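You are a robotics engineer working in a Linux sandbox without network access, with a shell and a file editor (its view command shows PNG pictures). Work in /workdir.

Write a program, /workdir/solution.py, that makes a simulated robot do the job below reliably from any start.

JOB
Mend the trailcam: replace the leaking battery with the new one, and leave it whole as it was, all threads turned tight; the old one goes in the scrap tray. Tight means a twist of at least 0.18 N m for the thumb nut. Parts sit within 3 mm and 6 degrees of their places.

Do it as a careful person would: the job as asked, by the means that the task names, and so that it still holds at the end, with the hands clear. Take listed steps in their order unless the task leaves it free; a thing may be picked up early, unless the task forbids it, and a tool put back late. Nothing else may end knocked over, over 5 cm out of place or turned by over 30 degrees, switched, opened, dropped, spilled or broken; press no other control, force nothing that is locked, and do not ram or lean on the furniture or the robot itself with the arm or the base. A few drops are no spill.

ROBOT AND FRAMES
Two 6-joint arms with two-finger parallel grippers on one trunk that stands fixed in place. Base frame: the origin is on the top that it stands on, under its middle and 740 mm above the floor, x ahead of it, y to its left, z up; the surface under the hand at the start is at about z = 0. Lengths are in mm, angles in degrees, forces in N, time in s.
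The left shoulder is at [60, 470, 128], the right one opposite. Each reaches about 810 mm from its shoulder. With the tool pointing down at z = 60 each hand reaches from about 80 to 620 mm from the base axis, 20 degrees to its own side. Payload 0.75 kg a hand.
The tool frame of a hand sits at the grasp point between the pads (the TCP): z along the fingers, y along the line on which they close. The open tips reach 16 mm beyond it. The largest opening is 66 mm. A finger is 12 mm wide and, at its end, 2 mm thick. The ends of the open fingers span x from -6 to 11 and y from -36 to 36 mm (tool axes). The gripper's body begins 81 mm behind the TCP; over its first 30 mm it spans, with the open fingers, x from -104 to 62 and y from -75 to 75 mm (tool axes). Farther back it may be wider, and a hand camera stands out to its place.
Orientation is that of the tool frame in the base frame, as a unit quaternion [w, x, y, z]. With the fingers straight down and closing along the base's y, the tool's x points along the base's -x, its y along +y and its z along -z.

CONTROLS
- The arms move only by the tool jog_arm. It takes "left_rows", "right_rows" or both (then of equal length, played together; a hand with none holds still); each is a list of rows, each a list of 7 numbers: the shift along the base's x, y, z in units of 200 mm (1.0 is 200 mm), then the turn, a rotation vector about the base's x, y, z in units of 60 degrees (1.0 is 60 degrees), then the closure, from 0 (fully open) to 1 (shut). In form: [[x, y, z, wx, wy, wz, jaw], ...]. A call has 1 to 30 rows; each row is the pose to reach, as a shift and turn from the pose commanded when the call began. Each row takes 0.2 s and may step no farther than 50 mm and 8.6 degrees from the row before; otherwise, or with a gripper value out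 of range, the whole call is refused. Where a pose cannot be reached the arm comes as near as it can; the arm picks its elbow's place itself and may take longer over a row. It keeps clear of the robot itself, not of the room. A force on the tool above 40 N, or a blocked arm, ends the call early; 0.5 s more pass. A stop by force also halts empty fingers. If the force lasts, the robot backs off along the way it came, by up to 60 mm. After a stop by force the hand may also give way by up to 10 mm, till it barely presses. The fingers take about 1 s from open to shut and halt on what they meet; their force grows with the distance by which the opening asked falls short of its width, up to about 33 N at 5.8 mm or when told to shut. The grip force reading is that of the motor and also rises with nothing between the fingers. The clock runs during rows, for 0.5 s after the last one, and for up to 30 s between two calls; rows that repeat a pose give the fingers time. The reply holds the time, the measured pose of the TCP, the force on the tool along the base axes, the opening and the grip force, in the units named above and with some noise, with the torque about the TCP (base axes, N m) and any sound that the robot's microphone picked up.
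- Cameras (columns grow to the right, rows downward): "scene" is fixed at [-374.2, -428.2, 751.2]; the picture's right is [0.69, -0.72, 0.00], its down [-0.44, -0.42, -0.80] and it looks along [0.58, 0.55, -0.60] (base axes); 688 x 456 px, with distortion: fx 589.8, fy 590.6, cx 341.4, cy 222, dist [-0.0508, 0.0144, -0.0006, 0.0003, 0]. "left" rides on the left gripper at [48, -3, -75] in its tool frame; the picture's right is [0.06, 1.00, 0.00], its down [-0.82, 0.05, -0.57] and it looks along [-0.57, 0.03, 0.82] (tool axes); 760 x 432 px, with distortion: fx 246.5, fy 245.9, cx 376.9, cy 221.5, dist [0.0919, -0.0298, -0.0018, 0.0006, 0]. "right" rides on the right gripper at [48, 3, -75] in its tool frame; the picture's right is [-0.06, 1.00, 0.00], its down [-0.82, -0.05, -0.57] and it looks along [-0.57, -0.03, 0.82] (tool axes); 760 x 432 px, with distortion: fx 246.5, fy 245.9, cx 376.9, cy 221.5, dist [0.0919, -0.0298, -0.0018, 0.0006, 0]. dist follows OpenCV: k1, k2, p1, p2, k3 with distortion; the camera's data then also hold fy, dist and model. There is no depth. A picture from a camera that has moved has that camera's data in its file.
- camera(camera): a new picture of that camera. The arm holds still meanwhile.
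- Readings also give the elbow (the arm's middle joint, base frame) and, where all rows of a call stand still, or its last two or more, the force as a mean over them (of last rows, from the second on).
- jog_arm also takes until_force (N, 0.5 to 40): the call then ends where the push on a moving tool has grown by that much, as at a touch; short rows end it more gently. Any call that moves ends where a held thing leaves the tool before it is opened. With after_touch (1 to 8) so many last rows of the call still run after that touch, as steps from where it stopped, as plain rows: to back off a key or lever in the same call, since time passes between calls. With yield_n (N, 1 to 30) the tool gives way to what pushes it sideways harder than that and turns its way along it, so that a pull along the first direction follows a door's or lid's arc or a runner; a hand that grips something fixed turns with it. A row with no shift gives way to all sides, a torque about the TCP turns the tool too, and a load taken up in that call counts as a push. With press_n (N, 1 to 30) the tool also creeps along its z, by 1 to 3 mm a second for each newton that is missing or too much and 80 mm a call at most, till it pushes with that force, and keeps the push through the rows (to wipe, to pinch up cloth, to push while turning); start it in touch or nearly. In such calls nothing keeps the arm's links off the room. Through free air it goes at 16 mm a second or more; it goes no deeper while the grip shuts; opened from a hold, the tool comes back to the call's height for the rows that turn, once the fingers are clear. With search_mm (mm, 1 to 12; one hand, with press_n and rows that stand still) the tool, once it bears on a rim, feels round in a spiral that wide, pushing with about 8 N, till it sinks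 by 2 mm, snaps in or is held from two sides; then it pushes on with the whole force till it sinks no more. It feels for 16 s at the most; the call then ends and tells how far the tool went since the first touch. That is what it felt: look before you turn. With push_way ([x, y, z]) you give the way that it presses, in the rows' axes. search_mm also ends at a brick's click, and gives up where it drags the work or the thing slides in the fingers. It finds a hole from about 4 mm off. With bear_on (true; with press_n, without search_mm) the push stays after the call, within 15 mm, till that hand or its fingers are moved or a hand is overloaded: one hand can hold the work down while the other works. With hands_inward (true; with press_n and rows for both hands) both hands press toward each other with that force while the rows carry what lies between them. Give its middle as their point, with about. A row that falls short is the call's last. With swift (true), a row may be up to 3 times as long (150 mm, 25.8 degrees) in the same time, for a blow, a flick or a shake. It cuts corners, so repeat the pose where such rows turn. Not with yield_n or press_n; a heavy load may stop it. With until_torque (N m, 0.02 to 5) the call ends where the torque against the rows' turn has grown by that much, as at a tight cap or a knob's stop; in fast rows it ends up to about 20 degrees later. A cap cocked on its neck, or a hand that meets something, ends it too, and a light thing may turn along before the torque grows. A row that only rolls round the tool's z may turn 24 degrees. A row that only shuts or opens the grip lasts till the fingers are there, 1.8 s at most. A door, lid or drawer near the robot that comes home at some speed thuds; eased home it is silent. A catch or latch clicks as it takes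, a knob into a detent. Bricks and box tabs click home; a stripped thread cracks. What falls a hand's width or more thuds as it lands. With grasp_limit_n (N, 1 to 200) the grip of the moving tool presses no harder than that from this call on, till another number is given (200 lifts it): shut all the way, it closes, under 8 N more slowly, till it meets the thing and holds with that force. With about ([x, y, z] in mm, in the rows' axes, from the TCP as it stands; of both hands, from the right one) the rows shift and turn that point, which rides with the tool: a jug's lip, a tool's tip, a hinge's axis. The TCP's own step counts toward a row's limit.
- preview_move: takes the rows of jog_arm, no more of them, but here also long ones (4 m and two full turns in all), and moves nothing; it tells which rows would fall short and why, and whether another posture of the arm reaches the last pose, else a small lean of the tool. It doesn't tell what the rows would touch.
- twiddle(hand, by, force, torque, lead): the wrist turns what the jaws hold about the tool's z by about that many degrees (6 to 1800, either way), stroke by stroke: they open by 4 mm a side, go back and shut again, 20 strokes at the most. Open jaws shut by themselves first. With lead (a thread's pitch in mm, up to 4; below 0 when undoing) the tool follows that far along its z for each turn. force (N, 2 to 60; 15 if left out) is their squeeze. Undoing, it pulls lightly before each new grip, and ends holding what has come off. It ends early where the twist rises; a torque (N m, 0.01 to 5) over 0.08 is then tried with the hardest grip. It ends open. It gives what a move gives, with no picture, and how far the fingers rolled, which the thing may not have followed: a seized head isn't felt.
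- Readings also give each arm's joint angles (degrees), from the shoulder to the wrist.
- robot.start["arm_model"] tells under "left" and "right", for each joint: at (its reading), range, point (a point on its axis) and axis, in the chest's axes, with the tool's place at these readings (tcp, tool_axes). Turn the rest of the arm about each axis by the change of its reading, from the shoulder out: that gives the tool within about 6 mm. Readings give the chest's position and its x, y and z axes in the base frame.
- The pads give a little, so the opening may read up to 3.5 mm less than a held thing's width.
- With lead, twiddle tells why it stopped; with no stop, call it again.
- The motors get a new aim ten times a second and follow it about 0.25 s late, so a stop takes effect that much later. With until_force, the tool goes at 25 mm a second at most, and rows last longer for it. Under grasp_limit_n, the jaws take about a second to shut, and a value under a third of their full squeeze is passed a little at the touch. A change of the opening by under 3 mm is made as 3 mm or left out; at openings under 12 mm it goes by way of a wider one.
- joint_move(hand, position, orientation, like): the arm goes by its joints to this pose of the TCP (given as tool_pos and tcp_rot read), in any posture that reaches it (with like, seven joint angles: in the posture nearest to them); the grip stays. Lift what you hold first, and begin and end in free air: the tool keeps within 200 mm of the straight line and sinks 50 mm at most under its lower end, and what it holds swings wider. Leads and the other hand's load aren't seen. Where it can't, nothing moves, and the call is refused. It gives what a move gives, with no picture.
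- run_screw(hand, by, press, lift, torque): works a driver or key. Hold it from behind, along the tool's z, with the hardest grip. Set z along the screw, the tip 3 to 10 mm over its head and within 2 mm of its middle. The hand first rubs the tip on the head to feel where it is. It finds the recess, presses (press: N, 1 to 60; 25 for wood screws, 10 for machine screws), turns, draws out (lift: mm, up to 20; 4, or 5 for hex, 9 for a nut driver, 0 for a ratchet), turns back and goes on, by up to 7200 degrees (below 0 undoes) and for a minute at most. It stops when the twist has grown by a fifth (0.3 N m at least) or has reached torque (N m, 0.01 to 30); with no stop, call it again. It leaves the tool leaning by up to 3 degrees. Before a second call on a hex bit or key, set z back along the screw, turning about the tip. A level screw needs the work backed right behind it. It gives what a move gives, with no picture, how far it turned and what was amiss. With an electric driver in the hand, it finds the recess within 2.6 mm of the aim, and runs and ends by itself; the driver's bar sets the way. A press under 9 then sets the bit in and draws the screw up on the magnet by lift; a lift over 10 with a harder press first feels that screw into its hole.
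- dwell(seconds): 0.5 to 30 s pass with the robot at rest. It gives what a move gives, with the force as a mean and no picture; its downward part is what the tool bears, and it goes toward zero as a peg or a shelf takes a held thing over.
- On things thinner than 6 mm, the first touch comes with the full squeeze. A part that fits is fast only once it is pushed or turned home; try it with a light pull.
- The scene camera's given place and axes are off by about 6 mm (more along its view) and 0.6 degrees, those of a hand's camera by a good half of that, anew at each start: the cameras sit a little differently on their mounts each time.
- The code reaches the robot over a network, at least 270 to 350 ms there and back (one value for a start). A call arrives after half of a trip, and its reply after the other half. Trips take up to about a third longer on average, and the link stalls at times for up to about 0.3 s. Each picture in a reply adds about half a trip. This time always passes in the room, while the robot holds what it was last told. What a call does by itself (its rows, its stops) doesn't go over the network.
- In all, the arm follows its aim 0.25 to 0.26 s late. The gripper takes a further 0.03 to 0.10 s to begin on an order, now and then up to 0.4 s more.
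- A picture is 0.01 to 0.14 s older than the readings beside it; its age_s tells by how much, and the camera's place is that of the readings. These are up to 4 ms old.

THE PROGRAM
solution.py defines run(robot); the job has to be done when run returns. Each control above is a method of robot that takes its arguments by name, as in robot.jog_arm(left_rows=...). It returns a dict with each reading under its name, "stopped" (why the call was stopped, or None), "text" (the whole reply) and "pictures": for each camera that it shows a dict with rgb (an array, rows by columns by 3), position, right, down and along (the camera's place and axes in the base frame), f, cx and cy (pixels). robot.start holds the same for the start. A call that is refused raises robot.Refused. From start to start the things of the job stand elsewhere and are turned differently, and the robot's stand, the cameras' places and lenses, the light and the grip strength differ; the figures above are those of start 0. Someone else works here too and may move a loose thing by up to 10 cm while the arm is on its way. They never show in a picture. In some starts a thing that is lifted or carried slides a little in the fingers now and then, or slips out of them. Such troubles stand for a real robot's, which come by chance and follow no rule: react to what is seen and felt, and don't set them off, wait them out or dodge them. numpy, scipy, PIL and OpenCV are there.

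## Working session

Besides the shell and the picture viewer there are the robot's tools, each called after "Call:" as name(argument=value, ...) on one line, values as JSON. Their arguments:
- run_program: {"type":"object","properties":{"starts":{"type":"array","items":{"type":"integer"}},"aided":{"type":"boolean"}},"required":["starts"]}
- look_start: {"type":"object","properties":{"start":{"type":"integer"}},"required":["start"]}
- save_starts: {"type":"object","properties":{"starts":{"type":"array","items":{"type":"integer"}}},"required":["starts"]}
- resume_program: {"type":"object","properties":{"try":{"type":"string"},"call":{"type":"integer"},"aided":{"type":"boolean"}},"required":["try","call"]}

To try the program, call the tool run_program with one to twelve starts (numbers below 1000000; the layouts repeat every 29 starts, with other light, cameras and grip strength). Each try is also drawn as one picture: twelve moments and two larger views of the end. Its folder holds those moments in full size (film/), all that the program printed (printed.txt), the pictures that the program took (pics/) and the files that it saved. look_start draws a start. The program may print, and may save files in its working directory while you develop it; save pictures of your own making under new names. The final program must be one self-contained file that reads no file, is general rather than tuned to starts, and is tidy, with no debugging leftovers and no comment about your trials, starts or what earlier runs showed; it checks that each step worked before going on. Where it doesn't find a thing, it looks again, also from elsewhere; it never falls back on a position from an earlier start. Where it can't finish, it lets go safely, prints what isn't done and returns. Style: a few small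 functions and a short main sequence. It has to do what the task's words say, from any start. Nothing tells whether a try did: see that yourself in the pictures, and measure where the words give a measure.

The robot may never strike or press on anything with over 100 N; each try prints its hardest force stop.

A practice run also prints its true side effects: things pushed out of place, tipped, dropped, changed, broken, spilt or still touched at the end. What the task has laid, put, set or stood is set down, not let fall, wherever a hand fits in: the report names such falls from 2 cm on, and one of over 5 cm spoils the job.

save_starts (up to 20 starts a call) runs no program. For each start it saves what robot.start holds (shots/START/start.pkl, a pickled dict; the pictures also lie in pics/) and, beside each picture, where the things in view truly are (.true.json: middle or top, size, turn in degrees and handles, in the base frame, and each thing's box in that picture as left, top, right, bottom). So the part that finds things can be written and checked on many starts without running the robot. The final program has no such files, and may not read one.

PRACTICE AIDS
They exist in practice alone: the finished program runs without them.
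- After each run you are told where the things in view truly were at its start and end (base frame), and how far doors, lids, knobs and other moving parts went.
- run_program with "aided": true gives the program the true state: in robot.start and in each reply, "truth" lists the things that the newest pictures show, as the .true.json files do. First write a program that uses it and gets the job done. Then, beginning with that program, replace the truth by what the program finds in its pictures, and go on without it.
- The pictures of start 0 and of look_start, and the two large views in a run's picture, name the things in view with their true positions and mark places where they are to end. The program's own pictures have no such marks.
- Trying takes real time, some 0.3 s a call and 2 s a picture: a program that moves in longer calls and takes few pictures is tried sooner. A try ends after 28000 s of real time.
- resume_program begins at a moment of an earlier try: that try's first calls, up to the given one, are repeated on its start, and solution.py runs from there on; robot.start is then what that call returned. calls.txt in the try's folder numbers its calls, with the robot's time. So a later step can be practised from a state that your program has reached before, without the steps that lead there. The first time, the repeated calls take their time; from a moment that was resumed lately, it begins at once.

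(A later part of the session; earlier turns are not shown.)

```bash
cd /workdir && sed -n 400,990p solution.py | head -c 29000
```

```text
JOINT_SLACK = np.array([0.2, 0.65, 0.45, 0.1, 0.3, 0.25])


def upper_arm(swing, lift):
    """The pose of the upper arm's end, seen from the shoulder."""
    return frame(turn=Z * swing) @ frame(turn=Y * (lift + ELBOW_BEND)) @ frame(Z * UPPER_ARM)


def forward(joints):
    """The tool's pose, seen from the shoulder."""
    swing, lift, elbow, twist, wrist, roll = joints
    return (upper_arm(swing, lift) @ frame(turn=Y * (elbow - ELBOW_BEND))
            @ frame(Z * FOREARM, Z * twist) @ frame(turn=Y * wrist) @ frame(Z * HAND, Z * roll))


def backward(pose):
    """The joints, elbow up, for a pose seen from the shoulder."""
    wrist = apply(pose, -Z * HAND)
    span, swing = norm(wrist), heading(wrist)
    lean = heading((wrist[2], norm(wrist[:2])))
    upper, fore = (np.degrees(np.arccos(min(1, (a * a + span * span - b * b) / (2 * a * span))))
                   for a, b in ((UPPER_ARM, FOREARM), (FOREARM, UPPER_ARM)))
    rest = inv(frame(turn=Z * swing) @ frame(turn=Y * (lean + fore))) @ pose
    return np.array([swing, lean - upper - ELBOW_BEND, upper + fore + ELBOW_BEND, heading(rest[:2, 2]),
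                     np.degrees(np.arccos(rest[2, 2])), heading((-rest[2, 0], rest[2, 1]))])


def yielding(joints, press):
    """How far the soft joints give under the arm's weight while the hand presses down with this force."""
    upper, fore = np.sin(np.radians(joints[1] + np.array([ELBOW_BEND, joints[2]])))
    relief = 0.05 * press
    return np.array([0, (1.05 - relief) * upper + (0.53 - relief) * fore, (0.4 - relief) * fore, 0, 0, 0])


def finger_outline():
    edges = []
    for side in (-1, 1):
        corners = (FINGER_EDGE + Y * FULL_GAP / 2) * (1, side, 1)
        edges += [(a + (b - a) * part, (b - a) / norm(b - a), -side * Y)
                  for a, b in zip(corners, corners[1:]) for part in np.linspace(0.1, 0.9, 24)]
    return np.array(edges)


class Arm:
    """One arm with its camera. Poses are true ones: the readings are corrected by what the pictures have shown.

    errors holds the shift and turn of the arm's stand, the offsets of its joints, the shift and turn of its
    camera, and the shift and turn by which the reading of one picture is off.
    """

    SPREAD = np.array([30, 30, 6, 0.7, 0.7, 3] + [1, 1, 1, 3, 2.5, 2] + [0.5, 0.5, 0.7, 0.25, 0.25, 0.25]
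                      + [0.2, 0.2, 0.2, 0.05, 0.05, 0.05])

    def __init__(self, robot, side):
        self.robot, self.side, self.reply = robot, side, robot.start
        self.outward = 1 if side == 'left' else -1
        self.shoulder = frame((60, 470 * self.outward, 128))
        self.forget_errors()
        self.mount = MOUNTS[side]
        self.bias, self.slack = np.zeros(6), JOINT_SLACK.copy()
        self.aim, self.jaw = None, 0.0
        self.calibrated = False
        self.load, self.hold = None, None

    def forget_errors(self):
        self.errors, self.doubt = np.zeros(24), np.diag(self.SPREAD ** 2)

    def read(self, name):
        return self.reply[f'{self.side}_{name}']

    @property
    def joints(self):
        pose = frame(self.read('tool_pos'), Rotation.from_quat(np.roll(self.read('tcp_rot'), -1)).as_rotvec(True))
        return backward(inv(self.shoulder) @ pose)

    @property
    def pose(self):
        return self.stand(self.errors) @ forward(self.joints + self.errors[6:12])

    @property
    def holding(self):
        return self.load is not None and self.read('finger_gap') > self.load.grip_width - 5

    def stand(self, errors):
        return self.shoulder @ frame(errors[:3], errors[3:6])

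    def solve(self, pose):
        return backward(inv(self.stand(self.errors)) @ pose) - self.errors[6:12]

    def reaches(self, pose):
        _, _, elbow, twist, wrist, roll = abs(self.solve(pose))
        to_trunk = norm(np.linspace(self.shoulder[:2, 3], apply(pose, -Z * HAND)[:2], 20)).min() - TRUNK_RADIUS
        return 28 < elbow < 160 and twist < 80 and 20 < wrist < 122 and roll < 165 and to_trunk > ARM_RADIUS

    def clears(self, pose, obstacles):
        """Whether the forearm passes these points, apart from the arm's own foot, when the hand is at this pose."""
        elbow = (self.shoulder @ upper_arm(*self.solve(pose)[:2]))[:3, 3]
        others = obstacles[norm(obstacles[:, :2] - self.shoulder[:2, 3]) > 100]
        return (cdist(np.linspace(elbow, apply(pose, -Z * HAND), 15), others) > ARM_RADIUS + 10).all()

    def facing(self, point, roll):
        """The pose at this point with the fingers down and the wrist at this roll."""
        return upright(*point, heading(point - self.shoulder[:3, 3]) + 180 - roll) @ DOWN

    def drawn_in(self, pose):
        """The pose, shifted toward the shoulder and eased at the wrist as far as the joints demand."""
        for _ in range(150):
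            _, _, elbow, _, wrist, roll = self.solve(pose)
            if elbow < 32:
                pose = frame((self.shoulder - pose)[:3, 3] * (0.005, 0.005, 0)) @ pose
            elif wrist > 123:
                pose = pose @ frame(turn=-0.5 * frame(turn=-Z * roll)[:3, 1])
            else:
                break
        return pose

    def camera(self, errors, joints):
        return (self.stand(errors) @ forward(joints + errors[6:12])
                @ frame(errors[12:15] + errors[18:21], errors[15:18] + errors[21:]) @ self.mount)

    def look(self):
        view = View(self.robot.camera(camera=self.side)['pictures'][self.side])
        view.joints = backward(inv(self.shoulder) @ view.pose @ inv(MOUNTS[self.side]))
        view.pose = self.camera(self.errors, view.joints)
        for side in (-1, 1):
            corners = (np.vstack([FINGER_EDGE, FINGER_ROOT]) + Y * self.read('finger_gap') / 2) * (1, side, 1)
            hull = cv2.convexHull(np.int32(view.pixels(apply(inv(self.mount), corners))))
            cv2.fillConvexPoly(view.clear, hull, 0)
            cv2.polylines(view.clear, [hull], True, 0, 7)
        return view

    def find_mount(self):
        """Finds where the camera sits on the hand, by the open fingers in its picture."""
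        view, edges = View(self.robot.camera(camera=self.side)['pictures'][self.side]), finger_outline()
        fits = [view.fit(lambda pose: edges, lambda x: inv(frame(x[:3], x[3:]) @ MOUNTS[self.side]), np.zeros(6),
                         np.diag([8, 4, 11, 0.06, 0.06, 0.06]), np.array([a, b, 0.0, 0, 0, 0]))
                for a in (-6, -2, 2, 6) for b in (-3, 0, 3)]
        share, x, _ = max(fits, key=itemgetter(0))
        if share > 0.6:
            self.mount = frame(x[:3], x[3:]) @ MOUNTS[self.side]
        return share > 0.6

    def register(self, view, solids, place):
        """Corrects the arm's errors by a thing of known place in the picture. Returns how well it fits, or 0."""
        def fit(start):
            return view.fit(lambda pose: view.outline(solids, pose), lambda x: inv(self.camera(x, view.joints)) @ place,
                            self.errors, self.doubt, start, (14, 10, 7, 5, 3, 2, 2))
        share, errors, doubt = fit(self.errors)
        if share < 0.9:
            share, errors, doubt = fit(errors)
        if share < 0.78:
            return 0
        self.errors[:18], self.doubt[:18, :18] = errors[:18], doubt[:18, :18]
        self.doubt[:3, :3] += 0.01 * np.eye(3)
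        return share

    def anchor(self):
        """Shifts and turns the frame of all poses so that the arm stands where it should. Returns that change."""
        stand = frame(self.errors[:3], self.errors[3:6])
        level = upright(*self.errors[:2], 0, self.errors[5])
        self.errors[:6] = 0, 0, self.errors[2], *turn_between(np.eye(4), inv(level) @ stand)
        return self.shoulder @ inv(level) @ inv(self.shoulder)

    def correct_height(self, by):
        """Takes in that the fingertips lie lower, by so much, than the camera made them out to be."""
        if abs(by) > 5:
            self.calibrated = False
            raise Mishap('touch and sight disagree')
        self.errors[[2, 14]] -= by

    def send(self, rows, aim, **limits):
        """Plays rows of shift and turn that lead to this aim. Returns whether they ended at the torque asked."""
        rows = [[*map(float, shift / 200), *map(float, turn / 60), self.jaw] for shift, turn in rows]
        self.reply = self.robot.jog_arm(**{f'{self.side}_rows': rows}, **limits)
        stopped = self.reply['stopped']
        self.aim = self.joints if stopped else aim
        if stopped and 'torque' not in stopped:
            raise Mishap(stopped)
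        return bool(stopped)

    def reset_aim(self):
        """In free air: commands the pose that holds the arm where it is, so that the command is known."""
        joints = self.joints
        self.aim, self.bias = joints - yielding(joints, 0), np.zeros(6)
        pose = self.shoulder @ forward(self.aim)
        orientation = np.roll(Rotation.from_matrix(pose[:3, :3]).as_quat(), 1).tolist()
        self.reply = self.robot.joint_move(hand=self.side, position=pose[:3, 3].tolist(), orientation=orientation)

    def move(self, goal, pace=30.0, press=None):
        """Goes straight to a pose, leading each joint by its sag and friction. press: the force that it is to bear."""
        start, end = self.joints, self.solve(goal)
        here, there = forward(start)[:3, 3], forward(end)[:3, 3]
        turn = abs(end - start)[[0, 3, 5]].sum() + abs((end - start)[[1, 2, 4]].sum())
        count = int(max(norm(there - here) / pace, turn / 6.5)) + 1
        aims, way, last = [], np.zeros(6), start
        for part in np.r_[np.linspace(0, 1, count + 1)[1:], 1, 1]:
            pose = forward(start + (end - start) * part)
            pose[:3, 3] = here + (there - here) * part
            joints = backward(pose)
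            way, last = np.clip(way + (joints - last) / 0.1, -1, 1), joints
            aims.append(joints - yielding(joints, press or 0) + self.bias + way * self.slack)
        aims.append(aims[-1] - way * self.slack)
        for part in np.array_split(aims, len(aims) // 24 + 1):
            origin = forward(self.aim)
            self.send([((pose - origin)[:3, 3], turn_between(origin, pose)) for pose in map(forward, part)], part[-1])
        if 'out of reach' in self.reply['text']:
            self.reset_aim()
        elif press is None:
            short = np.clip(end - self.joints, -0.6, 0.6) * (abs(way) > 0.9)
            self.bias += 0.3 * short
            self.slack = np.clip(self.slack + 0.2 * short * way, 0.4 * JOINT_SLACK, 1.8 * JOINT_SLACK)

    def travel(self, goal):
        """Goes to a pose; unless it is close by, high enough for the fingers and their load to clear the trailcam."""
        height = STUD_TOP + 18 + (max(self.load.grip_height, self.hold[2, 3]) if self.load else TIP)

        def way_up(pose):
            rise = height - pose[2, 3]
            straight = max([0] + [by for by in np.linspace(0, rise, 30) if self.reaches(raised(pose, by))])
            legs = (straight, raised(pose, straight)), (rise - straight, self.drawn_in(raised(pose, rise)))
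            return [end for length, end in legs if length > 3]
        close = norm((goal - self.pose)[:2, 3]) < 38 and norm(turn_between(self.pose, goal)) < 12
        for pose in [goal] if close else way_up(self.pose) + way_up(goal)[::-1] + [goal]:
            self.move(pose, 22 if self.load else 32)

    def settle(self, goal, tip=10.0, within=0.5):
        """Brings the point that lies tip beyond the TCP onto the goal's axis. The last bit is left to the wrist,
        which is finer than the arm. Returns the goal with the slight lean that this takes."""
        point, leaned = apply(goal, Z * tip), goal
        for _ in range(8):
            self.move(leaned, 15)
            wrist = apply(self.pose, -Z * HAND)
            leaned = goal.copy()
            if norm((wrist - apply(goal, -Z * HAND)) * (1, 1, 1.8)) < 2.3:
                axis = (point - wrist) / norm(point - wrist)
                leaned = frame(turn=np.degrees(np.cross(goal[:3, 2], axis))) @ goal
                leaned[:3, 3] = wrist + axis * HAND
                if norm((apply(self.pose, Z * tip) - point)[:2]) < within:
                    break
        return raised(leaned, goal[2, 3] - leaned[2, 3])

    def lower(self, goal, force):
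        """Feels its way down toward and past the goal till it bears with this force. Returns the height left."""
        press, gained = 0.0, 0.0
        start = left = self.pose[2, 3] - goal[2, 3]
        stride = np.clip(norm((goal - self.shoulder)[:2, 3]) / 80 - 1, 1.5, 3)  # near its shoulder the arm is stiffer
        while (press < force - 3 or gained > 0.6) and left > -8:
            step = 2 * stride if press == 0 and 9 < left < start - 9 else min(stride + press / 3, 3)
            self.move(raised(goal, left - step), step / 2, press)
            gained, left = left - self.pose[2, 3] + goal[2, 3], self.pose[2, 3] - goal[2, 3]
            press = np.clip(press + 1.5 * (step - max(gained, 0)) - 1, 0, force - 3)
            if gained < 0.6 and self.read('contact_force')[2] > force + 7:
                break
        return left

    def roll(self, by, rest=0, **limits):
        """Rolls the wrist alone, clockwise from above, and rests. Returns whether it ended at the torque asked."""
        axis, angles = forward(self.aim)[:3, 2], np.linspace(0, by, int(abs(by) / 21) + 2)[1:]
        rows = [(0 * Z, axis * angle) for angle in [*angles, *[by] * rest]]
        return self.send(rows, self.aim + (0, 0, 0, 0, 0, by), **limits)

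    def open(self, gap=FULL_GAP):
        self.jaw = float(max(0.0, 1 - gap / FULL_GAP))
        self.send([(0 * Z, 0 * Z)], self.aim)

    def shut(self, force=200):
        self.jaw = 1.0
        self.send([(0 * Z, 0 * Z)], self.aim, grasp_limit_n=force)
        return self.read('finger_gap')


# ---------------------------------------------------------------- the bench: what stands where

ROBOT_FEET = [(0, 0, 80, 105), (0, 0, TRUNK_RADIUS, 270),  # x, y, radius, height
              *((60, y, radius, height) for y in (-470, 470) for radius, height in ((135, 30), (65, 270)))]
LOOKOUTS, LOOKOUT_HEIGHT = ((200, 110), (300, 200), (130, 260)), 325


def beyond(x, y, half_length, half_width):
    """Distance from a rectangle about the origin; below 0 inside it."""
    dx, dy = abs(x) - half_length, abs(y) - half_width
    return np.hypot(np.maximum(dx, 0), np.maximum(dy, 0)) + np.minimum(np.maximum(dx, dy), 0)


def distance(thing, pose, points):
    """Level distance of points from the thing's footprint."""
    x, y, _ = apply(inv(pose), points).T
    return np.hypot(x, y) - thing.width / 2 if thing.round else beyond(x, y, thing.length / 2, thing.width / 2)


def hand_room(grip, gap, obstacles):
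    """Distance, across the fingers, from the hand at this pose to the nearest of these points."""
    x, y, z = apply(inv(grip), obstacles).T
    body, camera = beyond(x + 21, y, 83, 75)[z < -73], beyond(x - 48, y, 27, 26)[z < -56]
    fingers = beyond(x, y, np.minimum(16 - 0.3 * z, 32), np.minimum(gap / 2 + 12 - 0.45 * z, 75))[z < TIP + 3]
    off_table = apply(grip, [(-104, 0, -81), (66, 0, -62)])[:, 2].min() > 15
    return np.r_[body, camera, fingers, 100 if off_table else -100].min()


def best_grip(arm, part, pose, hold, obstacles, least_room=-6, most_lean=0):
    """The part's pose, turned to suit the arm if it is round, and the hand's pose on it; None, None if there is none.

    hold is the part's pose in the hand. A hand that may lean from it may also take the part the other way round.
    """
    near, tall = obstacles[norm((obstacles - pose[:3, 3])[:, :2]) < 260], obstacles[obstacles[:, 2] > 150]
    options = []
    for yaw in range(0, 360, 10 if part.round else 180 if most_lean else 360):
        turned = pose @ upright(0, 0, 0, yaw)
        for lean in range(-most_lean, most_lean + 1, 15):
            grip = turned @ inv(hold) @ frame(Z * (12 - abs(lean) / 15), Y * lean) @ frame(-Z * 12)
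            room = hand_room(grip, part.grip_width + 20, near)
            if room > least_room and arm.reaches(grip) and arm.reaches(raised(grip, 65)) and arm.clears(grip, tall):
                *_, twist, _, roll = abs(arm.solve(grip))
                strain = 0.8 * abs(lean) + 0.05 * twist + (0.02 * roll if part.round else yaw / 15)
                options.append((min(4 * room, room + 24, 44) - strain, turned if part.round else pose, grip))
    return max(options, key=itemgetter(0), default=[None] * 3)[1:]


class Bench:
    """The two arms, the nearer one first, and what is known of the things."""

    def __init__(self, robot):
        self.robot, self.arms = robot, [Arm(robot, 'left'), Arm(robot, 'right')]
        self.trailcam = Thing('trailcam', [block(136, 52, 0, 165)], 'green')
        self.tray = Thing('scrap tray', TRAY, 'red')
        self.nuts = [Part('thumb nut', NUT, 'grey', (x, 165), grip_height=21, entry=12, home=8.7)
                     for x in (STUD_X, -STUD_X)]
        self.cover = Part('cover', COVER, 'green', (0, 125), grip_height=35, entry=52, home=2.2)
        self.bar = Part('contact bar', BAR, 'red', (0, 147), grip_height=24, entry=30, home=8)
        self.cells = [Battery('battery', -30), Battery('leaking battery', 0), Battery('battery', 30)]
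        self.new_cell = Battery('new battery', 0, grip_height=40, rise=None)
        self.parts = [*self.nuts, self.cover, self.bar, *self.cells, self.new_cell]
        self.camouflage = None  # tells the ends of the cover apart
        self.bare = np.zeros(len(SQUARES), bool)
        self.spots = (SQUARES[:, :2] % 18 == 0).all(1) & (SQUARES[:, 0] > 40)  # where parts may be laid aside

    def seat(self, part):
        return self.trailcam.pose @ part.place

    def assembly(self):
        """The solids of the trailcam as it now is."""
        return BODY + [solid.at(raised(part.place, part.rise))
                       for part in self.parts if part.rise is not None for solid in part.solids]

    def standing(self, but):
        things = self.trailcam, self.tray, *self.parts
        return [thing for thing in things if thing.pose is not None and thing is not but]

    def note_place(self, thing, pose):
        """Records where a thing stands; the table close round it hides nothing else."""
        thing.pose = pose
        self.bare |= distance(thing, pose, SQUARES) < 12 + thing.height / 5

    def free_squares(self, but):
        """The squares that were seen bare, and on which nothing is known to stand but this thing."""
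        free = closed(self.bare.reshape(GRID.shape[:2]), 5) > 0
        free[[0, -1]] = free[:, [0, -1]] = False
        return np.all([free.ravel(), norm(SQUARES) > 2 * TRUNK_RADIUS]
                      + [distance(thing, thing.pose, SQUARES) > 3 for thing in self.standing(but)], axis=0)

    def heights(self, but):
        """How high things stand on each square. What is not known is taken to rise steeply, as the leaflet does."""
        taken = ~self.free_squares(but)
        depth = cv2.dilate(np.float32(taken).reshape(GRID.shape[:2]), np.ones((25, 1)))
        for column in range(1, depth.shape[1]):
            depth[:, column] *= depth[:, column - 1] + 1
        heights = 25 + 11 * depth.ravel()
        for x, y, radius, height in ROBOT_FEET:
            heights[norm(SQUARES[:, :2] - (x, y)) < radius] = height
        for thing in self.standing(but):
            heights[distance(thing, thing.pose, SQUARES) <= 3] = 123 if thing is self.trailcam else thing.height
        return (heights * taken).reshape(GRID.shape[:2])

    def obstacles(self, but):
        """Points on the sides of all that stands on the table but this thing."""
        heights, points = self.heights(but), []
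        for level in range(0, 270, 30):
            rim = (heights > level) > cv2.erode(np.uint8(heights > level), None)
            points.append(GRID[rim] + np.outer(np.minimum(heights[rim], level + 30), Z))
        upper = [solid.samples[::4, 0] for solid in self.assembly()[len(BODY):]]
        studs = drum(3, 150, STUD_TOP, [(-STUD_X, 0), (STUD_X, 0)]).corners
        return np.vstack(points + [apply(self.trailcam.pose, np.vstack(upper + [studs]))])

    def free_spot(self, giver, taker):
        """A pose on the bare table, near the trailcam, where the giver can stand its load and the taker get at it."""
        part, spots = giver.load, []
        obstacles = self.obstacles(part)
        for at in SQUARES[self.free_squares(part) & self.spots]:
            reach = {arm: norm((at - arm.shoulder[:3, 3])[:2]) for arm in self.arms}
            if 200 < reach[giver] < 550 and 200 < reach[taker] < 640:
                near = obstacles[norm((obstacles - at)[:, :2]) < 200]
                far = 0.5 * norm(at - self.trailcam.pose[:3, 3]) + 2 * max(reach[giver], reach[taker], 440)
                folded = 3 * max(260 - reach[giver], 260 - reach[taker], 0)
                shared = 250 * (max(reach.values()) < 620)  # kept for passing things from hand to hand
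                for pose in (upright(*at, yaw) for yaw in range(0, 1 if part.round else 360, 30)):
                    gaps = distance(part, pose, near)
                    gap, to_tall = np.r_[gaps, 60].min(), np.r_[gaps[near[:, 2] > 100], 130].min()
                    if gap > 25 and (part.round or abs(taker.solve(pose @ part.grip)[5]) < 110):
                        spots.append((far + folded + shared - 4 * gap - 2 * to_tall, pose))
        for room, lean in ((25, 0), (10, 0), (10, 30), (0, 30)):
            for _, pose in sorted(spots, key=itemgetter(0))[:500]:
                if best_grip(taker, part, pose, inv(part.grip), obstacles, room, lean)[0] is not None:
                    pose, _ = best_grip(giver, part, pose, giver.hold, obstacles, room)
                    if pose is not None:
                        return pose
        raise Failed(f'there is no free place for the {part.name}')

    def use(self, arm):
        """Makes this arm the one at work, with the other out of its way."""
        if arm is not self.arm:
            withdraw(self.arm)
        self.arm = arm
        if not arm.calibrated:
            survey(self, arm)
        return arm


def withdraw(arm):
    arm.travel(arm.drawn_in(raised(arm.pose, LOOKOUT_HEIGHT - arm.pose[2, 3])))
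    arm.move(arm.facing((270, 420 * arm.outward, LOOKOUT_HEIGHT), 0))


# ---------------------------------------------------------------- finding things

def look_round(arm, x, y):
    """Pictures to all sides from above this place."""
    views = []
    if not arm.load:
        arm.open()
    for roll in (-144, -72, 0, 72, 144):
        arm.travel(arm.drawn_in(arm.facing((max(x, 130), y, LOOKOUT_HEIGHT), roll)))
        views.append(arm.look())
    return views


def look_at(arm, point):
    """Pictures from all sides of what stands under this point, taken one by one."""
    for roll in (140, 80, 25, -25, -80, -140):
        arm.travel(arm.drawn_in(arm.facing(point, roll) @ frame(X * 60, Y * 4 * np.sign(roll))))
        yield arm.look()


def lock_on(bench, arm, views, solids):
    """Gives the arm its first fix on the trailcam, by the sighting that the pictures bear out best."""
    def fix(sighting):
        _, pose, first = sighting
        known = pose if bench.trailcam.pose is None else bench.trailcam.pose
        arm.forget_errors()
        arm.errors[:3] = (known - pose)[:3, 3]
        if norm(arm.errors[:3]) < 90 and arm.register(first, solids, known):
            return sum(arm.register(view, solids, known) for view in views), known
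        arm.forget_errors()
        return 0, None
    shape = Thing('trailcam', [block(136, 52, 0, 125 if bench.cover.rise is None else 165)], 'green')
    seen = sorted([(*sighting, view) for view in views for sighting in sightings(view, shape)], key=itemgetter(0))
    guesses = seen[-5:] + [(0, bench.trailcam.pose, view) for view in views if bench.trailcam.pose is not None]
    return fix(max(guesses, key=lambda sighting: fix(sighting)[0]))[1] if guesses else None


def calibrate(arm, solids, pose):
    """Learns the arm's errors from close pictures of the trailcam. Returns them, or nothing if they disagree."""
    fits = [(view, arm.register(view, solids, pose)) for view in look_at(arm, apply(pose, Z * 220))]
    misfits = [view for view, share in fits if not share and not arm.register(view, solids, pose)]
    return [view for view, _ in fits if len(misfits) < 2]


def find_trailcam(bench, arm, solids):
    """Looks round from one place after another till the trailcam is seen. Returns its pose and the pictures."""
    arm.open()
    mounted = arm.find_mount()
    for x, y in LOOKOUTS:
        arm.forget_errors()
        views = look_round(arm, x, y * arm.outward)
        mounted = arm.find_mount() or mounted
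        pose = lock_on(bench, arm, views, solids) if mounted else None
        close_views = pose is not None and calibrate(arm, solids, pose)
        if close_views:
            return pose, views + close_views
    raise Mishap('the trailcam was not found')


def survey(bench, arm):
    """Calibrates the arm on the trailcam, and notes the bare table, the tray and the new battery."""
    pose, views = find_trailcam(bench, arm, bench.assembly())
    arm.calibrated = True
    if bench.trailcam.pose is None:
        bench.note_place(bench.trailcam, arm.anchor() @ pose)
    for view in views:
        view.pose = arm.camera(arm.errors, view.joints)
        bench.bare |= view.shows('table', SQUARES)
    for thing in (bench.tray, bench.new_cell):
        if thing.pose is None and bench.cover.rise == 0 and bench.new_cell.rise is None:
            spot(bench, thing, views)


def in_sight(bench, thing, pose, eye):
    """Whether the line of sight to the thing's top is clear of the others that could be taken for it."""
    top = apply(pose, Z * thing.height)
    for other in bench.standing(thing):
        line = np.linspace(top, eye + (top - eye) * (eye[2] - other.height) / (eye[2] - top[2]), 9)
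        if thing.colour in (other.colour, 'label') and distance(other, other.pose, line).min() < 5:
            return False
    return True


def best_sighting(bench, thing, views, least=0.5):
    """Merit and pose of the likeliest place of the thing in these pictures; None for the pose if there is none."""
    where, found = thing.pose is None or bench.free_squares(thing), [(-1, None)]
    for view in views:
        for _, pose in sightings(view, thing, where):
            score = np.mean(sorted(other.likeness(thing, pose) for other in views)[-2:])
            on_plate = distance(bench.trailcam, bench.trailcam.pose, pose[:3, 3]) < 19
            if score > least and not on_plate and in_sight(bench, thing, pose, view.pose[:3, 3]):
                last = view.pose if thing.pose is None else thing.pose
                found.append((score - norm((pose - last)[:2, 3]) / 1000, pose))
    return max(found, key=itemgetter(0))


def spot(bench, thing, views, least_merit=-1):
    """Notes where these pictures show the thing. Returns whether they do."""
    merit, pose = best_sighting(bench, thing, views)
    if merit > least_merit:
        reversed_ = thing.pose is not None and pose[:3, 0] @ thing.pose[:3, 0] < 0
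        bench.note_place(thing, pose @ upright(0, 0, 0, 180 * reversed_))
    return merit > least_merit


def spot_battery(bench, cell, views):
    """As spot, for a battery that may have fallen over: notes whether it lies, and where its dark minus end is."""
    def merit(lying):
        cell.regard_as(lying)
        return best_sighting(bench, cell, views, 0.65 if lying else 0.5)[0]
    cell.regard_as(lying=max((False, True), key=merit))
    seen, end = spot(bench, cell, views), block(5, 16, 20, 22).samples[:, 0] + X * 18
    cell.pose = min(cell.pose, cell.pose @ upright(0, 0, 0, 180),
                    key=lambda pose: sum(view.likeness(cell, pose) * view.tone(apply(pose, end))[0] for view in views))
    return seen


def search(bench, thing):
    """Looks for a thing from above where it was, then from elsewhere."""
    arms = [bench.arm] if bench.arm.load else bench.arms
    last = [] if thing.pose is None else [(bench.arm, *thing.pose[:2, 3])]
    for arm, x, y in last + [(arm, x, y * arm.outward) for arm in arms for x, y in LOOKOUTS]:
        views = look_round(bench.use(arm), x, y)
        if (spot_battery if last and isinstance(thing, Battery) else spot)(bench, thing, views):
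            return
    raise Failed(f'the {thing.name} was not found')


def hover(bench, arm, thing):
    """Brings the hand over a thing on the table, following it if it has been moved.

    Returns the poses of part and hand for taking it, or for setting the load on it; None, None if this arm can't.
    """
    for _ in range(6):
        part, hold, lean = (arm.load, arm.hold, 0) if arm.load else (thing, inv(thing.grip), 30)
        viewpoint = frame((-10, 0, -170) if arm.load else (20 * (part.length > 100), 0, -100))
        pose, grip = best_grip(bench.use(arm), part, thing.pose, hold, bench.obstacles(thing), 
```

```bash
cd /workdir && sed -n 925,1200p solution.py
```

```text
    return merit > least_merit


def spot_battery(bench, cell, views):
    """As spot, for a battery that may have fallen over: notes whether it lies, and where its dark minus end is."""
    def merit(lying):
        cell.regard_as(lying)
        return best_sighting(bench, cell, views, 0.65 if lying else 0.5)[0]
    cell.regard_as(lying=max((False, True), key=merit))
    seen, end = spot(bench, cell, views), block(5, 16, 20, 22).samples[:, 0] + X * 18
    cell.pose = min(cell.pose, cell.pose @ upright(0, 0, 0, 180),
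                    key=lambda pose: sum(view.likeness(cell, pose) * view.tone(apply(pose, end))[0] for view in views))
    return seen


def search(bench, thing):
    """Looks for a thing from above where it was, then from elsewhere."""
    arms = [bench.arm] if bench.arm.load else bench.arms
    last = [] if thing.pose is None else [(bench.arm, *thing.pose[:2, 3])]
    for arm, x, y in last + [(arm, x, y * arm.outward) for arm in arms for x, y in LOOKOUTS]:
        views = look_round(bench.use(arm), x, y)
        if (spot_battery if last and isinstance(thing, Battery) else spot)(bench, thing, views):
            return
    raise Failed(f'the {thing.name} was not found')


def hover(bench, arm, thing):
    """Brings the hand over a thing on the table, following it if it has been moved.

    Returns the poses of part and hand for taking it, or for setting the load on it; None, None if this arm can't.
    """
    for _ in range(6):
        part, hold, lean = (arm.load, arm.hold, 0) if arm.load else (thing, inv(thing.grip), 30)
        viewpoint = frame((-10, 0, -170) if arm.load else (20 * (part.length > 100), 0, -100))
        pose, grip = best_grip(bench.use(arm), part, thing.pose, hold, bench.obstacles(thing), most_lean=lean)
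        if pose is None:
            return None, None
        arm.travel(arm.drawn_in(grip @ viewpoint))
        view = arm.look()
        if not spot(bench, thing, [view], least_merit=0.55):
            search(bench, thing)
        elif norm((thing.pose - pose)[:2, 3]) < 12 and (part.round or norm(turn_between(thing.pose, pose)) < 10):
            exact = measure(view, thing, thing.pose, [5, 4, 0.5, 0.3, 0.3, 0.01 if thing.round else 4])
            exact = upright(*exact[:3, 3], heading((pose if part.round else exact)[:, 0]))
            if thing is not bench.cover or camouflage(view, exact) @ (bench.camouflage - bench.camouflage[::-1]) >= 0:
                return exact, exact @ inv(pose) @ grip
            thing.pose = exact @ upright(0, 0, 0, 180)
    raise Failed(f'the {thing.name} was not found')


def check_leak(bench):
    """Makes sure that the crusted, greenish battery is the middle one, which stands plus end up like the new one."""
    arm = bench.use(bench.arms[0])
    for yaw in (90, 0, -90):
        arm.travel(arm.drawn_in(bench.trailcam.pose @ upright(0, 0, 215, yaw) @ DOWN))
        view = arm.look()
        tops = np.array([view.tone(apply(bench.seat(cell), drum(8, 47, 48).corners)) for cell in bench.cells])
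        one, middle, other = np.log(tops + 6) @ (-0.5, 1, -0.5)
        if middle > max(one, other) + 0.025:
            return
    raise Failed('the middle battery does not seem to be the leaking one')


# ---------------------------------------------------------------- taking and putting

def overlap(part):
    """How far the fingertips reach down the part's sides in its proper grip."""
    return part.height - part.grip_height + TIP


def over(part, grip):
    """The hand's pose drawn back from this grip till the fingertips are clear of the part."""
    return grip @ frame(-Z * (overlap(part) + 7))


def close_on(arm, part, force=200):
    """Shuts the fingers on the part; a little higher if they meet something wider."""
    for _ in range(3):
        gap = arm.shut(force)
        if gap < part.grip_width + 1.5:
            break
        arm.open(part.grip_width + 14)
        arm.move(raised(arm.pose, 1.5))
    if not -4 < gap - part.grip_width < 1.5:
        raise Mishap('the fingers did not close on it')


def grasp(arm, part, grip):
    """From over the part: brings the open fingers down round it and shuts them."""
    arm.open(part.grip_width + 20)
    goal = frame((grip - over(part, grip))[:3, 3]) @ arm.settle(over(part, grip), within=1.2)
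    for _ in range(2):
        arm.move(goal, 6)
        if (arm.pose - grip)[2, 3] < 5.5:
            arm.settle(grip, within=0.8)
            return close_on(arm, part)
    raise Mishap('the fingers came down on something')


def feel_table(arm, part, grip):
    """From over a low part: feels with the open fingers for the table. Returns how much higher it is than thought."""
    arm.open(part.grip_width + 20)
    arm.settle(over(part, grip), within=1.2)
    arm.move(raised(grip, 5), 6)
    higher = arm.lower(raised(grip, TIP - 1 - part.grip_height), 8)
    arm.move(over(part, raised(grip, higher)), 6, 0)
    if higher > 9:
        raise Mishap('the fingers came down on something')
    return higher


def lift(arm, part, pose, by):
    """Lifts the gripped part, which is at this pose."""
    arm.load, arm.hold = part, inv(arm.pose) @ pose
    part.pose = part.rise = None
    arm.move(raised(arm.pose, by), 4, 0)


def check_hold(arm):
    """Measures how the load now lies in the fingers."""
    if not arm.holding:
        raise Mishap('it slipped out of the fingers')
    view = arm.look()
    tool = view.pose @ inv(frame(arm.errors[12:15], arm.errors[15:18]) @ arm.mount)
    leaning = arm.hold[2, 2] > -0.99  # from there the camera cannot tell a tilt
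    tilt = 0.2 if leaning else 5 if isinstance(arm.load, Battery) else 1.5
    slides = np.arange(0, overlap(arm.load) + 4, 4)
    arm.hold = inv(tool) @ measure(view, arm.load, tool @ arm.hold, [1.5, 0.5, 3, 0.5, tilt, 0.5], slides)


def held_properly(arm):
    return norm(turn_between(arm.load.grip, inv(arm.hold))) < 8 and (inv(arm.hold) - arm.load.grip)[2, 3] < 11


def let_go(arm, part, play=14):
    """Opens the fingers and lifts them clear of the part."""
    arm.load = None
    arm.open(part.grip_width + play)
    arm.move(raised(arm.pose, overlap(part) + 10), 6)


def rake(bench, arm, part):
    """Draws a long part sideways with the fingertips, to where a hand fits round it. Returns whether it could."""
    obstacles = bench.obstacles(part)
    for way in (30, -30, 50, -50, 70, -70):
        goal = part.pose @ frame(Y * way)
        behind = part.pose @ upright(0, -np.sign(way) * (part.grip_width / 2 + 12), part.height + 11, 90)
        _, start = best_grip(arm, part, behind, DOWN, obstacles, most_lean=45)
        _, grip = best_grip(arm, part, goal, inv(part.grip), obstacles, 15, 30)
        if start is not None and grip is not None and distance(part, goal, obstacles).min() > 5:
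            arm.open(34)
            arm.travel(raised(start, 20))
            arm.lower(raised(arm.settle(raised(start, 12), within=1.5), -12), 6)
            arm.move(raised(arm.pose, 2), 3, 0)
            arm.move(frame(goal[:3, 1] * (way + 10 * np.sign(way))) @ arm.pose, 3, 0)
            arm.move(raised(arm.pose, 40), 8, 0)
            arm.open()
            bench.note_place(part, goal)
            return True
    return False


def pick_up(bench, part, arms):
    """Picks the part up from the table with the first of these arms that can get at it, and returns that arm."""
    for arm in arms:
        bench.use(arm).open()
        pose, grip = hover(bench, arm, part)
        cramped = pose is None or hand_room(grip, FULL_GAP, bench.obstacles(part)) < 5
        if cramped and not part.round and rake(bench, arm, part):
            pose, grip = hover(bench, arm, part)
        if pose is not None:
            arm.move(over(part, grip), 20)
            likeness, seen = climb(arm.look(), part, pose)
            if likeness < 0.5 or norm((seen - pose)[:2, 3]) > 12:
                raise Mishap('it has been moved')
            higher = feel_table(arm, part, grip) if part.height < 20 else 0
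            grasp(arm, part, raised(grip, higher))
            lift(arm, part, raised(pose, higher), 40)
            check_hold(arm)
            return arm
    raise Failed(f'no hand can get at the {part.name}')


def take(bench, part):
    """Gets the part, from wherever it is, into the proper grip of the nearer arm, and returns that arm."""
    nearer = bench.arms[0]
    if part.rise is not None:
        take_off(bench, bench.use(nearer), part)
        return nearer
    above = apply(part.pose, Z * (part.grip_height + 65))
    arm = pick_up(bench, part, sorted(bench.arms, key=lambda arm: not arm.reaches(arm.facing(above, 0))))
    for _ in range(5):
        if held_properly(arm) and part.lying:
            part.regard_as(lying=False)
            arm.hold = arm.hold @ part.FALLEN
        elif held_properly(arm) and arm is nearer:
            return arm
        arm = hand_over(bench, arm, nearer)
    raise Mishap('no proper grip was got')


def take_off(bench, arm, part):
    """Lifts the part off the trailcam."""
    if part in bench.nuts:
        pose = unscrew(bench, arm, part)
    else:
        pose = raised(bench.seat(part), part.rise)
        arm.travel(over(part, pose @ part.grip))
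        grasp(arm, part, pose @ part.grip)
    lift(arm, part, pose, part.entry - part.rise + 8)


def set_down(bench, arm, pose):
    """Stands the load at this pose, feeling for what bears it."""
    part = arm.load
    arm.travel(raised(pose @ inv(arm.hold), 40))
    check_hold(arm)
    goal = pose @ inv(arm.hold)
    arm.move(raised(goal, 12), 8)
    if arm.lower(goal, 8) > 10:
        bench.spots &= distance(part, pose, SQUARES) > 30
        raise Mishap('something was in the way')
    arm.move(arm.pose, press=0)
    bench.note_place(part, raised(beneath(arm.pose @ arm.hold), pose[2, 3]))
    let_go(arm, part)


def hand_over(bench, giver, taker):
    """Gets the load into a fresh grip of the taker by way of the table."""
    part = giver.load
    set_down(bench, giver, bench.free_spot(giver, taker))
    return pick_up(bench, part, [taker])


def seek(arm, seat, tries):
    """Lowers the load toward its seat; where it is held up, lifts it a little and tries the likeliest place left.

    Returns the height left.
    """
    part, offsets = arm.load, np.stack(np.meshgrid(*[np.arange(-5, 5.1, 0.2)] * 2, 0), -1).reshape(-1, 3)
    chance, left = 1 / (1 + norm(offsets / (1.5, 1, 1)) ** 3), part.entry + 1
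    for _ in range(tries):
        offset, before = offsets[chance.argmax()], left
        goal = arm.settle(seat @ frame(offset + Z * (left + 3)) @ inv(arm.hold), part.grip_height)
        left = arm.lower(raised(goal, -left - 3), 9)
        if left < part.home:
            break
        reached = (inv(seat) @ arm.pose @ arm.hold)[:3, 3] * (1, 1, 0)
        for tried in (offset, reached):
            chance *= 1 - 0.7 * np.exp(-norm(offsets - tried) ** 2 / 0.8)
        if left < before - 4:
            chance /= 1 + norm((offsets - reached) / 2.5) ** 4
        arm.move(raised(arm.pose, 3), 3, 0)
    return left


def insert(arm, seat):
    """Puts the load onto its seat. Hold-ups shift it in the fingers, so it is drawn out and measured in between."""
    part = arm.load
    for tries in (1, 1, 2, 4) if isinstance(part, Battery) else (6, 14):
        arm.travel(raised(seat @ part.grip, part.entry + 14))
        check_hold(arm)
        if not held_properly(arm):
            raise Mishap('it has shifted in the fingers')
        left = seek(arm, seat, tries)
        if left < part.home:
            return
        arm.move(raised(arm.pose, part.entry - left + 5), 4, 0)
    raise Mishap('it does not go in')


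def touch(bench, arm, part, start=0):
    """Feels with the shut fingertips, from so far above, for the part's top. Returns its height over its place."""
    top = raised(bench.seat(part), part.height + TIP) @ DOWN
    arm.travel(raised(top, start + 12))
    arm.shut()
```

```bash
cd /workdir && sed -n 1200,1430p solution.py; cp solution.py dev/old/final_052.py
```

```text
    arm.shut()
    left = arm.lower(raised(arm.settle(raised(top, start + 7), within=1.5), -start - 7), 11)
    arm.move(raised(top, left + 15), 8, 0)
    return left


def feel(bench, arm, part, start=0):
    """Notes by touch whether and how high the part sits on its place."""
    height, play = touch(bench, arm, part, start), 1.2 if part is bench.cover else 2.3
    part.rise = None if height < -3.5 else 0 if height < play else height
    part.pose = beneath(bench.seat(part)) if part.rise is None else None


# ---------------------------------------------------------------- threads

PITCH, THREAD_LENGTH, STROKE = 1.0, 6.0, 300
TWIST_AIM, TWIST_LEAST = 0.29, 0.23  # N m; the job asks for 0.18


def nut_pose(bench, arm, nut, rise, roll):
    """The nut's pose on its stud, turned to suit a wrist at this roll."""
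    return arm.facing(apply(bench.seat(nut), Z * rise), roll) @ DOWN


def comes_up(arm):
    """Whether what the hand holds follows a light pull."""
    held = arm.pose
    arm.move(raised(held, 3), press=-6)
    free = (arm.pose - held)[2, 3] > 2.2
    arm.move(arm.pose if free else held, press=0)
    return free


def regrip(arm, nut, pose, force=200):
    arm.open(nut.width + 12)
    arm.roll(arm.solve(pose @ nut.grip)[5] - arm.joints[5])
    arm.settle(pose @ nut.grip, within=0.8)
    close_on(arm, nut, force)


def unscrew(bench, arm, nut):
    """Turns the nut off its thread, stroke by stroke. Returns its pose in the hand."""
    pose = nut_pose(bench, arm, nut, nut.rise, STROKE / 2)
    arm.travel(over(nut, pose @ nut.grip))
    grasp(arm, nut, pose @ nut.grip)
    for _ in range(16):
        hold = inv(arm.pose) @ pose
        arm.roll(-STROKE)
        nut.rise = min(nut.rise + PITCH * STROKE / 360, THREAD_LENGTH)
        if comes_up(arm):
            return arm.pose @ hold
        pose = nut_pose(bench, arm, nut, nut.rise, STROKE / 2)
        regrip(arm, nut, pose)
    raise Mishap('it does not come off')


def tighten(arm, friction):
    """Turns the gripped nut on in small steps up to the twist aimed at. Returns the greatest twist that it bore."""
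    twist = 0
    for step in range(45):
        arm.roll(1.5, rest=6)
        twist = max(twist, arm.read('ft_torque')[2] - friction)
        if twist > TWIST_AIM or (step > 5 and twist < 0.07):
            break
    return twist


def screw_on(bench, arm, nut):
    """Runs the nut, which the hand holds on its stud, down with a light grip, and then tightens it."""
    arm.move(arm.pose, press=4)
    arm.roll(STROKE, rest=6, until_torque=0.14)
    friction = [arm.read('ft_torque')[2]]
    if comes_up(arm):
        raise Mishap('it did not catch its thread')
    arm.load, nut.rise = None, THREAD_LENGTH - PITCH
    for stroke in range(14):
        regrip(arm, nut, nut_pose(bench, arm, nut, max(nut.rise, 1), -STROKE / 2), 20)
        seated = arm.roll(STROKE, rest=6, until_torque=0.14)
        friction.append(arm.read('ft_torque')[2])
        nut.rise = max(nut.rise - PITCH * STROKE / 360, 0)
        if seated or stroke > 8:
            let_go(arm, nut, 20)
            arm.reset_aim()
            grasp(arm, nut, nut_pose(bench, arm, nut, nut.rise, -60) @ nut.grip)
            if tighten(arm, max(np.median(friction), 0)) > TWIST_LEAST:
                return let_go(arm, nut)
    raise Mishap('it does not get tight')


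# ---------------------------------------------------------------- the job

def prepare(bench, _):
    """Finds the things, gives the work to the arm nearer to the trailcam, and has it feel and view the cover."""
    for arm in bench.arms:
        arm.reset_aim()
    withdraw(bench.arms[1])
    bench.use(bench.arms[0])
    for thing in (bench.tray, bench.new_cell):
        if thing.pose is None:
            search(bench, thing)
    pose = bench.trailcam.pose
    bench.arms.sort(key=lambda arm: norm((arm.shoulder - pose)[:2, 3]))
    if pose[:3, 0] @ (bench.arms[0].shoulder - pose)[:3, 3] < 0:
        bench.trailcam.pose = pose @ upright(0, 0, 0, 180)
    arm = bench.use(bench.arms[0])
    arm.correct_height(touch(bench, arm, bench.cover))
    arm.open()
    bench.camouflage = camouflage(arm.look(), bench.seat(bench.cover))


def remove(bench, part):
    if part.rise is None:
        return search(bench, part)
    arm = take(bench, part)
    set_down(bench, arm, bench.free_spot(arm, arm))


def scrap(bench, cell):
    if cell.rise == 0:
        check_leak(bench)
    arm = take(bench, cell)
    pose, _ = hover(bench, arm, bench.tray)
    if pose is None:
        arm = hand_over(bench, arm, bench.arms[arm is bench.arms[0]])
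        pose, _ = hover(bench, arm, bench.tray)
    if pose is None:
        raise Failed('no hand can get at the scrap tray')
    set_down(bench, arm, raised(pose, TRAY_FLOOR))
    arm.open()
    arm.travel(arm.drawn_in(raised(arm.pose, 75) @ frame(X * 20)))
    stands, cell.pose = cell.pose, None
    if not spot(bench, bench.tray, [arm.look()]):
        search(bench, bench.tray)
    cell.pose = stands
    if distance(bench.tray, bench.tray.pose, stands[:3, 3]) > -cell.width / 2:
        raise Mishap('it is not in the tray')


def fit(bench, part):
    arm = take(bench, part)
    if part in bench.nuts:
        insert(arm, nut_pose(bench, arm, part, 0, -STROKE / 2))
        screw_on(bench, arm, part)
    else:
        insert(arm, bench.seat(part))
        arm.move(arm.pose, press=0)
        part.rise = 0
        let_go(arm, part, 4 if part.round else 14)  # rails run close beside the batteries
    feel(bench, arm, part)
    if part.rise != 0:
        raise Mishap('it does not sit in its place')


def retrieve(bench, arm, part):
    """Finds a part that was lost over the trailcam. If it hangs there askew, lifts it off."""
    seat = bench.seat(part)
    arm.open()
    views = list(look_at(arm, np.r_[seat[:2, 3], 245]))
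    pose = locate(views, part, seat, [solid.at(bench.trailcam.pose) for solid in bench.assembly()])
    if pose is None or (pose[2, 2] > 0.995 and norm((pose - seat)[:2, 3]) < 3):
        feel(bench, arm, part, part.entry)
        if part.rise is None:
            search(bench, part)
        return
    obstacles = bench.obstacles(part)
    pose, grip = best_grip(arm, part, pose, inv(part.grip), obstacles[distance(part, pose, obstacles) > 0], -12, 60)
    if pose is None:
        raise Failed(f'no hand can get at the {part.name}')
    arm.travel(over(part, grip) @ frame(-Z * 15))
    grasp(arm, part, grip)
    lift(arm, part, pose, 45)


def recover(bench):
    """After a mishap: lifts the hand clear, and stands what it holds or has left askew on the table."""
    arm = bench.arm
    if not arm.holding:
        if arm.load:
            arm.load.pose, arm.load = beneath(arm.pose @ arm.hold), None
        arm.open(arm.read('finger_gap') + 5)
    arm.move(arm.drawn_in(raised(arm.pose, 60)), 4, 0)
    arm.reset_aim()
    for part in bench.standing(bench.trailcam):
        if distance(bench.trailcam, bench.trailcam.pose, part.pose[:3, 3]) < 0:
            retrieve(bench, arm, part)
    if arm.load:
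        set_down(bench, arm, bench.free_spot(arm, arm))


def attempt(bench, step, part):
    """Does a step, beginning it anew after a mishap."""
    for tried in range(5):
        try:
            if tried:
                recover(bench)
                if isinstance(part, Battery) and part.pose is not None:
                    search(bench, part)
            return step(bench, part)
        except (Mishap, bench.robot.Refused) as mishap:
            print(f'{step.__name__} {part.name}: {mishap}')
    raise Failed(f'the {part.name} could not be handled')


def stand_clear(bench):
    """Lets go of what is still held, on the table if that can be done, and takes the hand away."""
    for last_try in (False, False, True):
        try:
            if bench.arm.load and not last_try:
                recover(bench)
            bench.arm.open(bench.arm.read('finger_gap') + 5)
            return withdraw(bench.arm)
        except (Failed, bench.robot.Refused) as trouble:
            print(f'Could not stand clear: {trouble}')


def run(robot):
    bench = Bench(robot)
    outer = [*bench.nuts, bench.cover, bench.bar]
    steps = [(prepare, bench.trailcam), *((remove, part) for part in outer),
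             (scrap, bench.cells[1]), (fit, bench.new_cell), *((fit, part) for part in reversed(outer))]
    try:
        while steps:
            attempt(bench, *steps[0])
            steps.pop(0)
        print('The trailcam is mended.')
    except Failed as trouble:
        print(f'Stopped, as {trouble}. Not done:', ', '.join(f'{step.__name__} {part.name}' for step, part in steps))
    stand_clear(bench)
```

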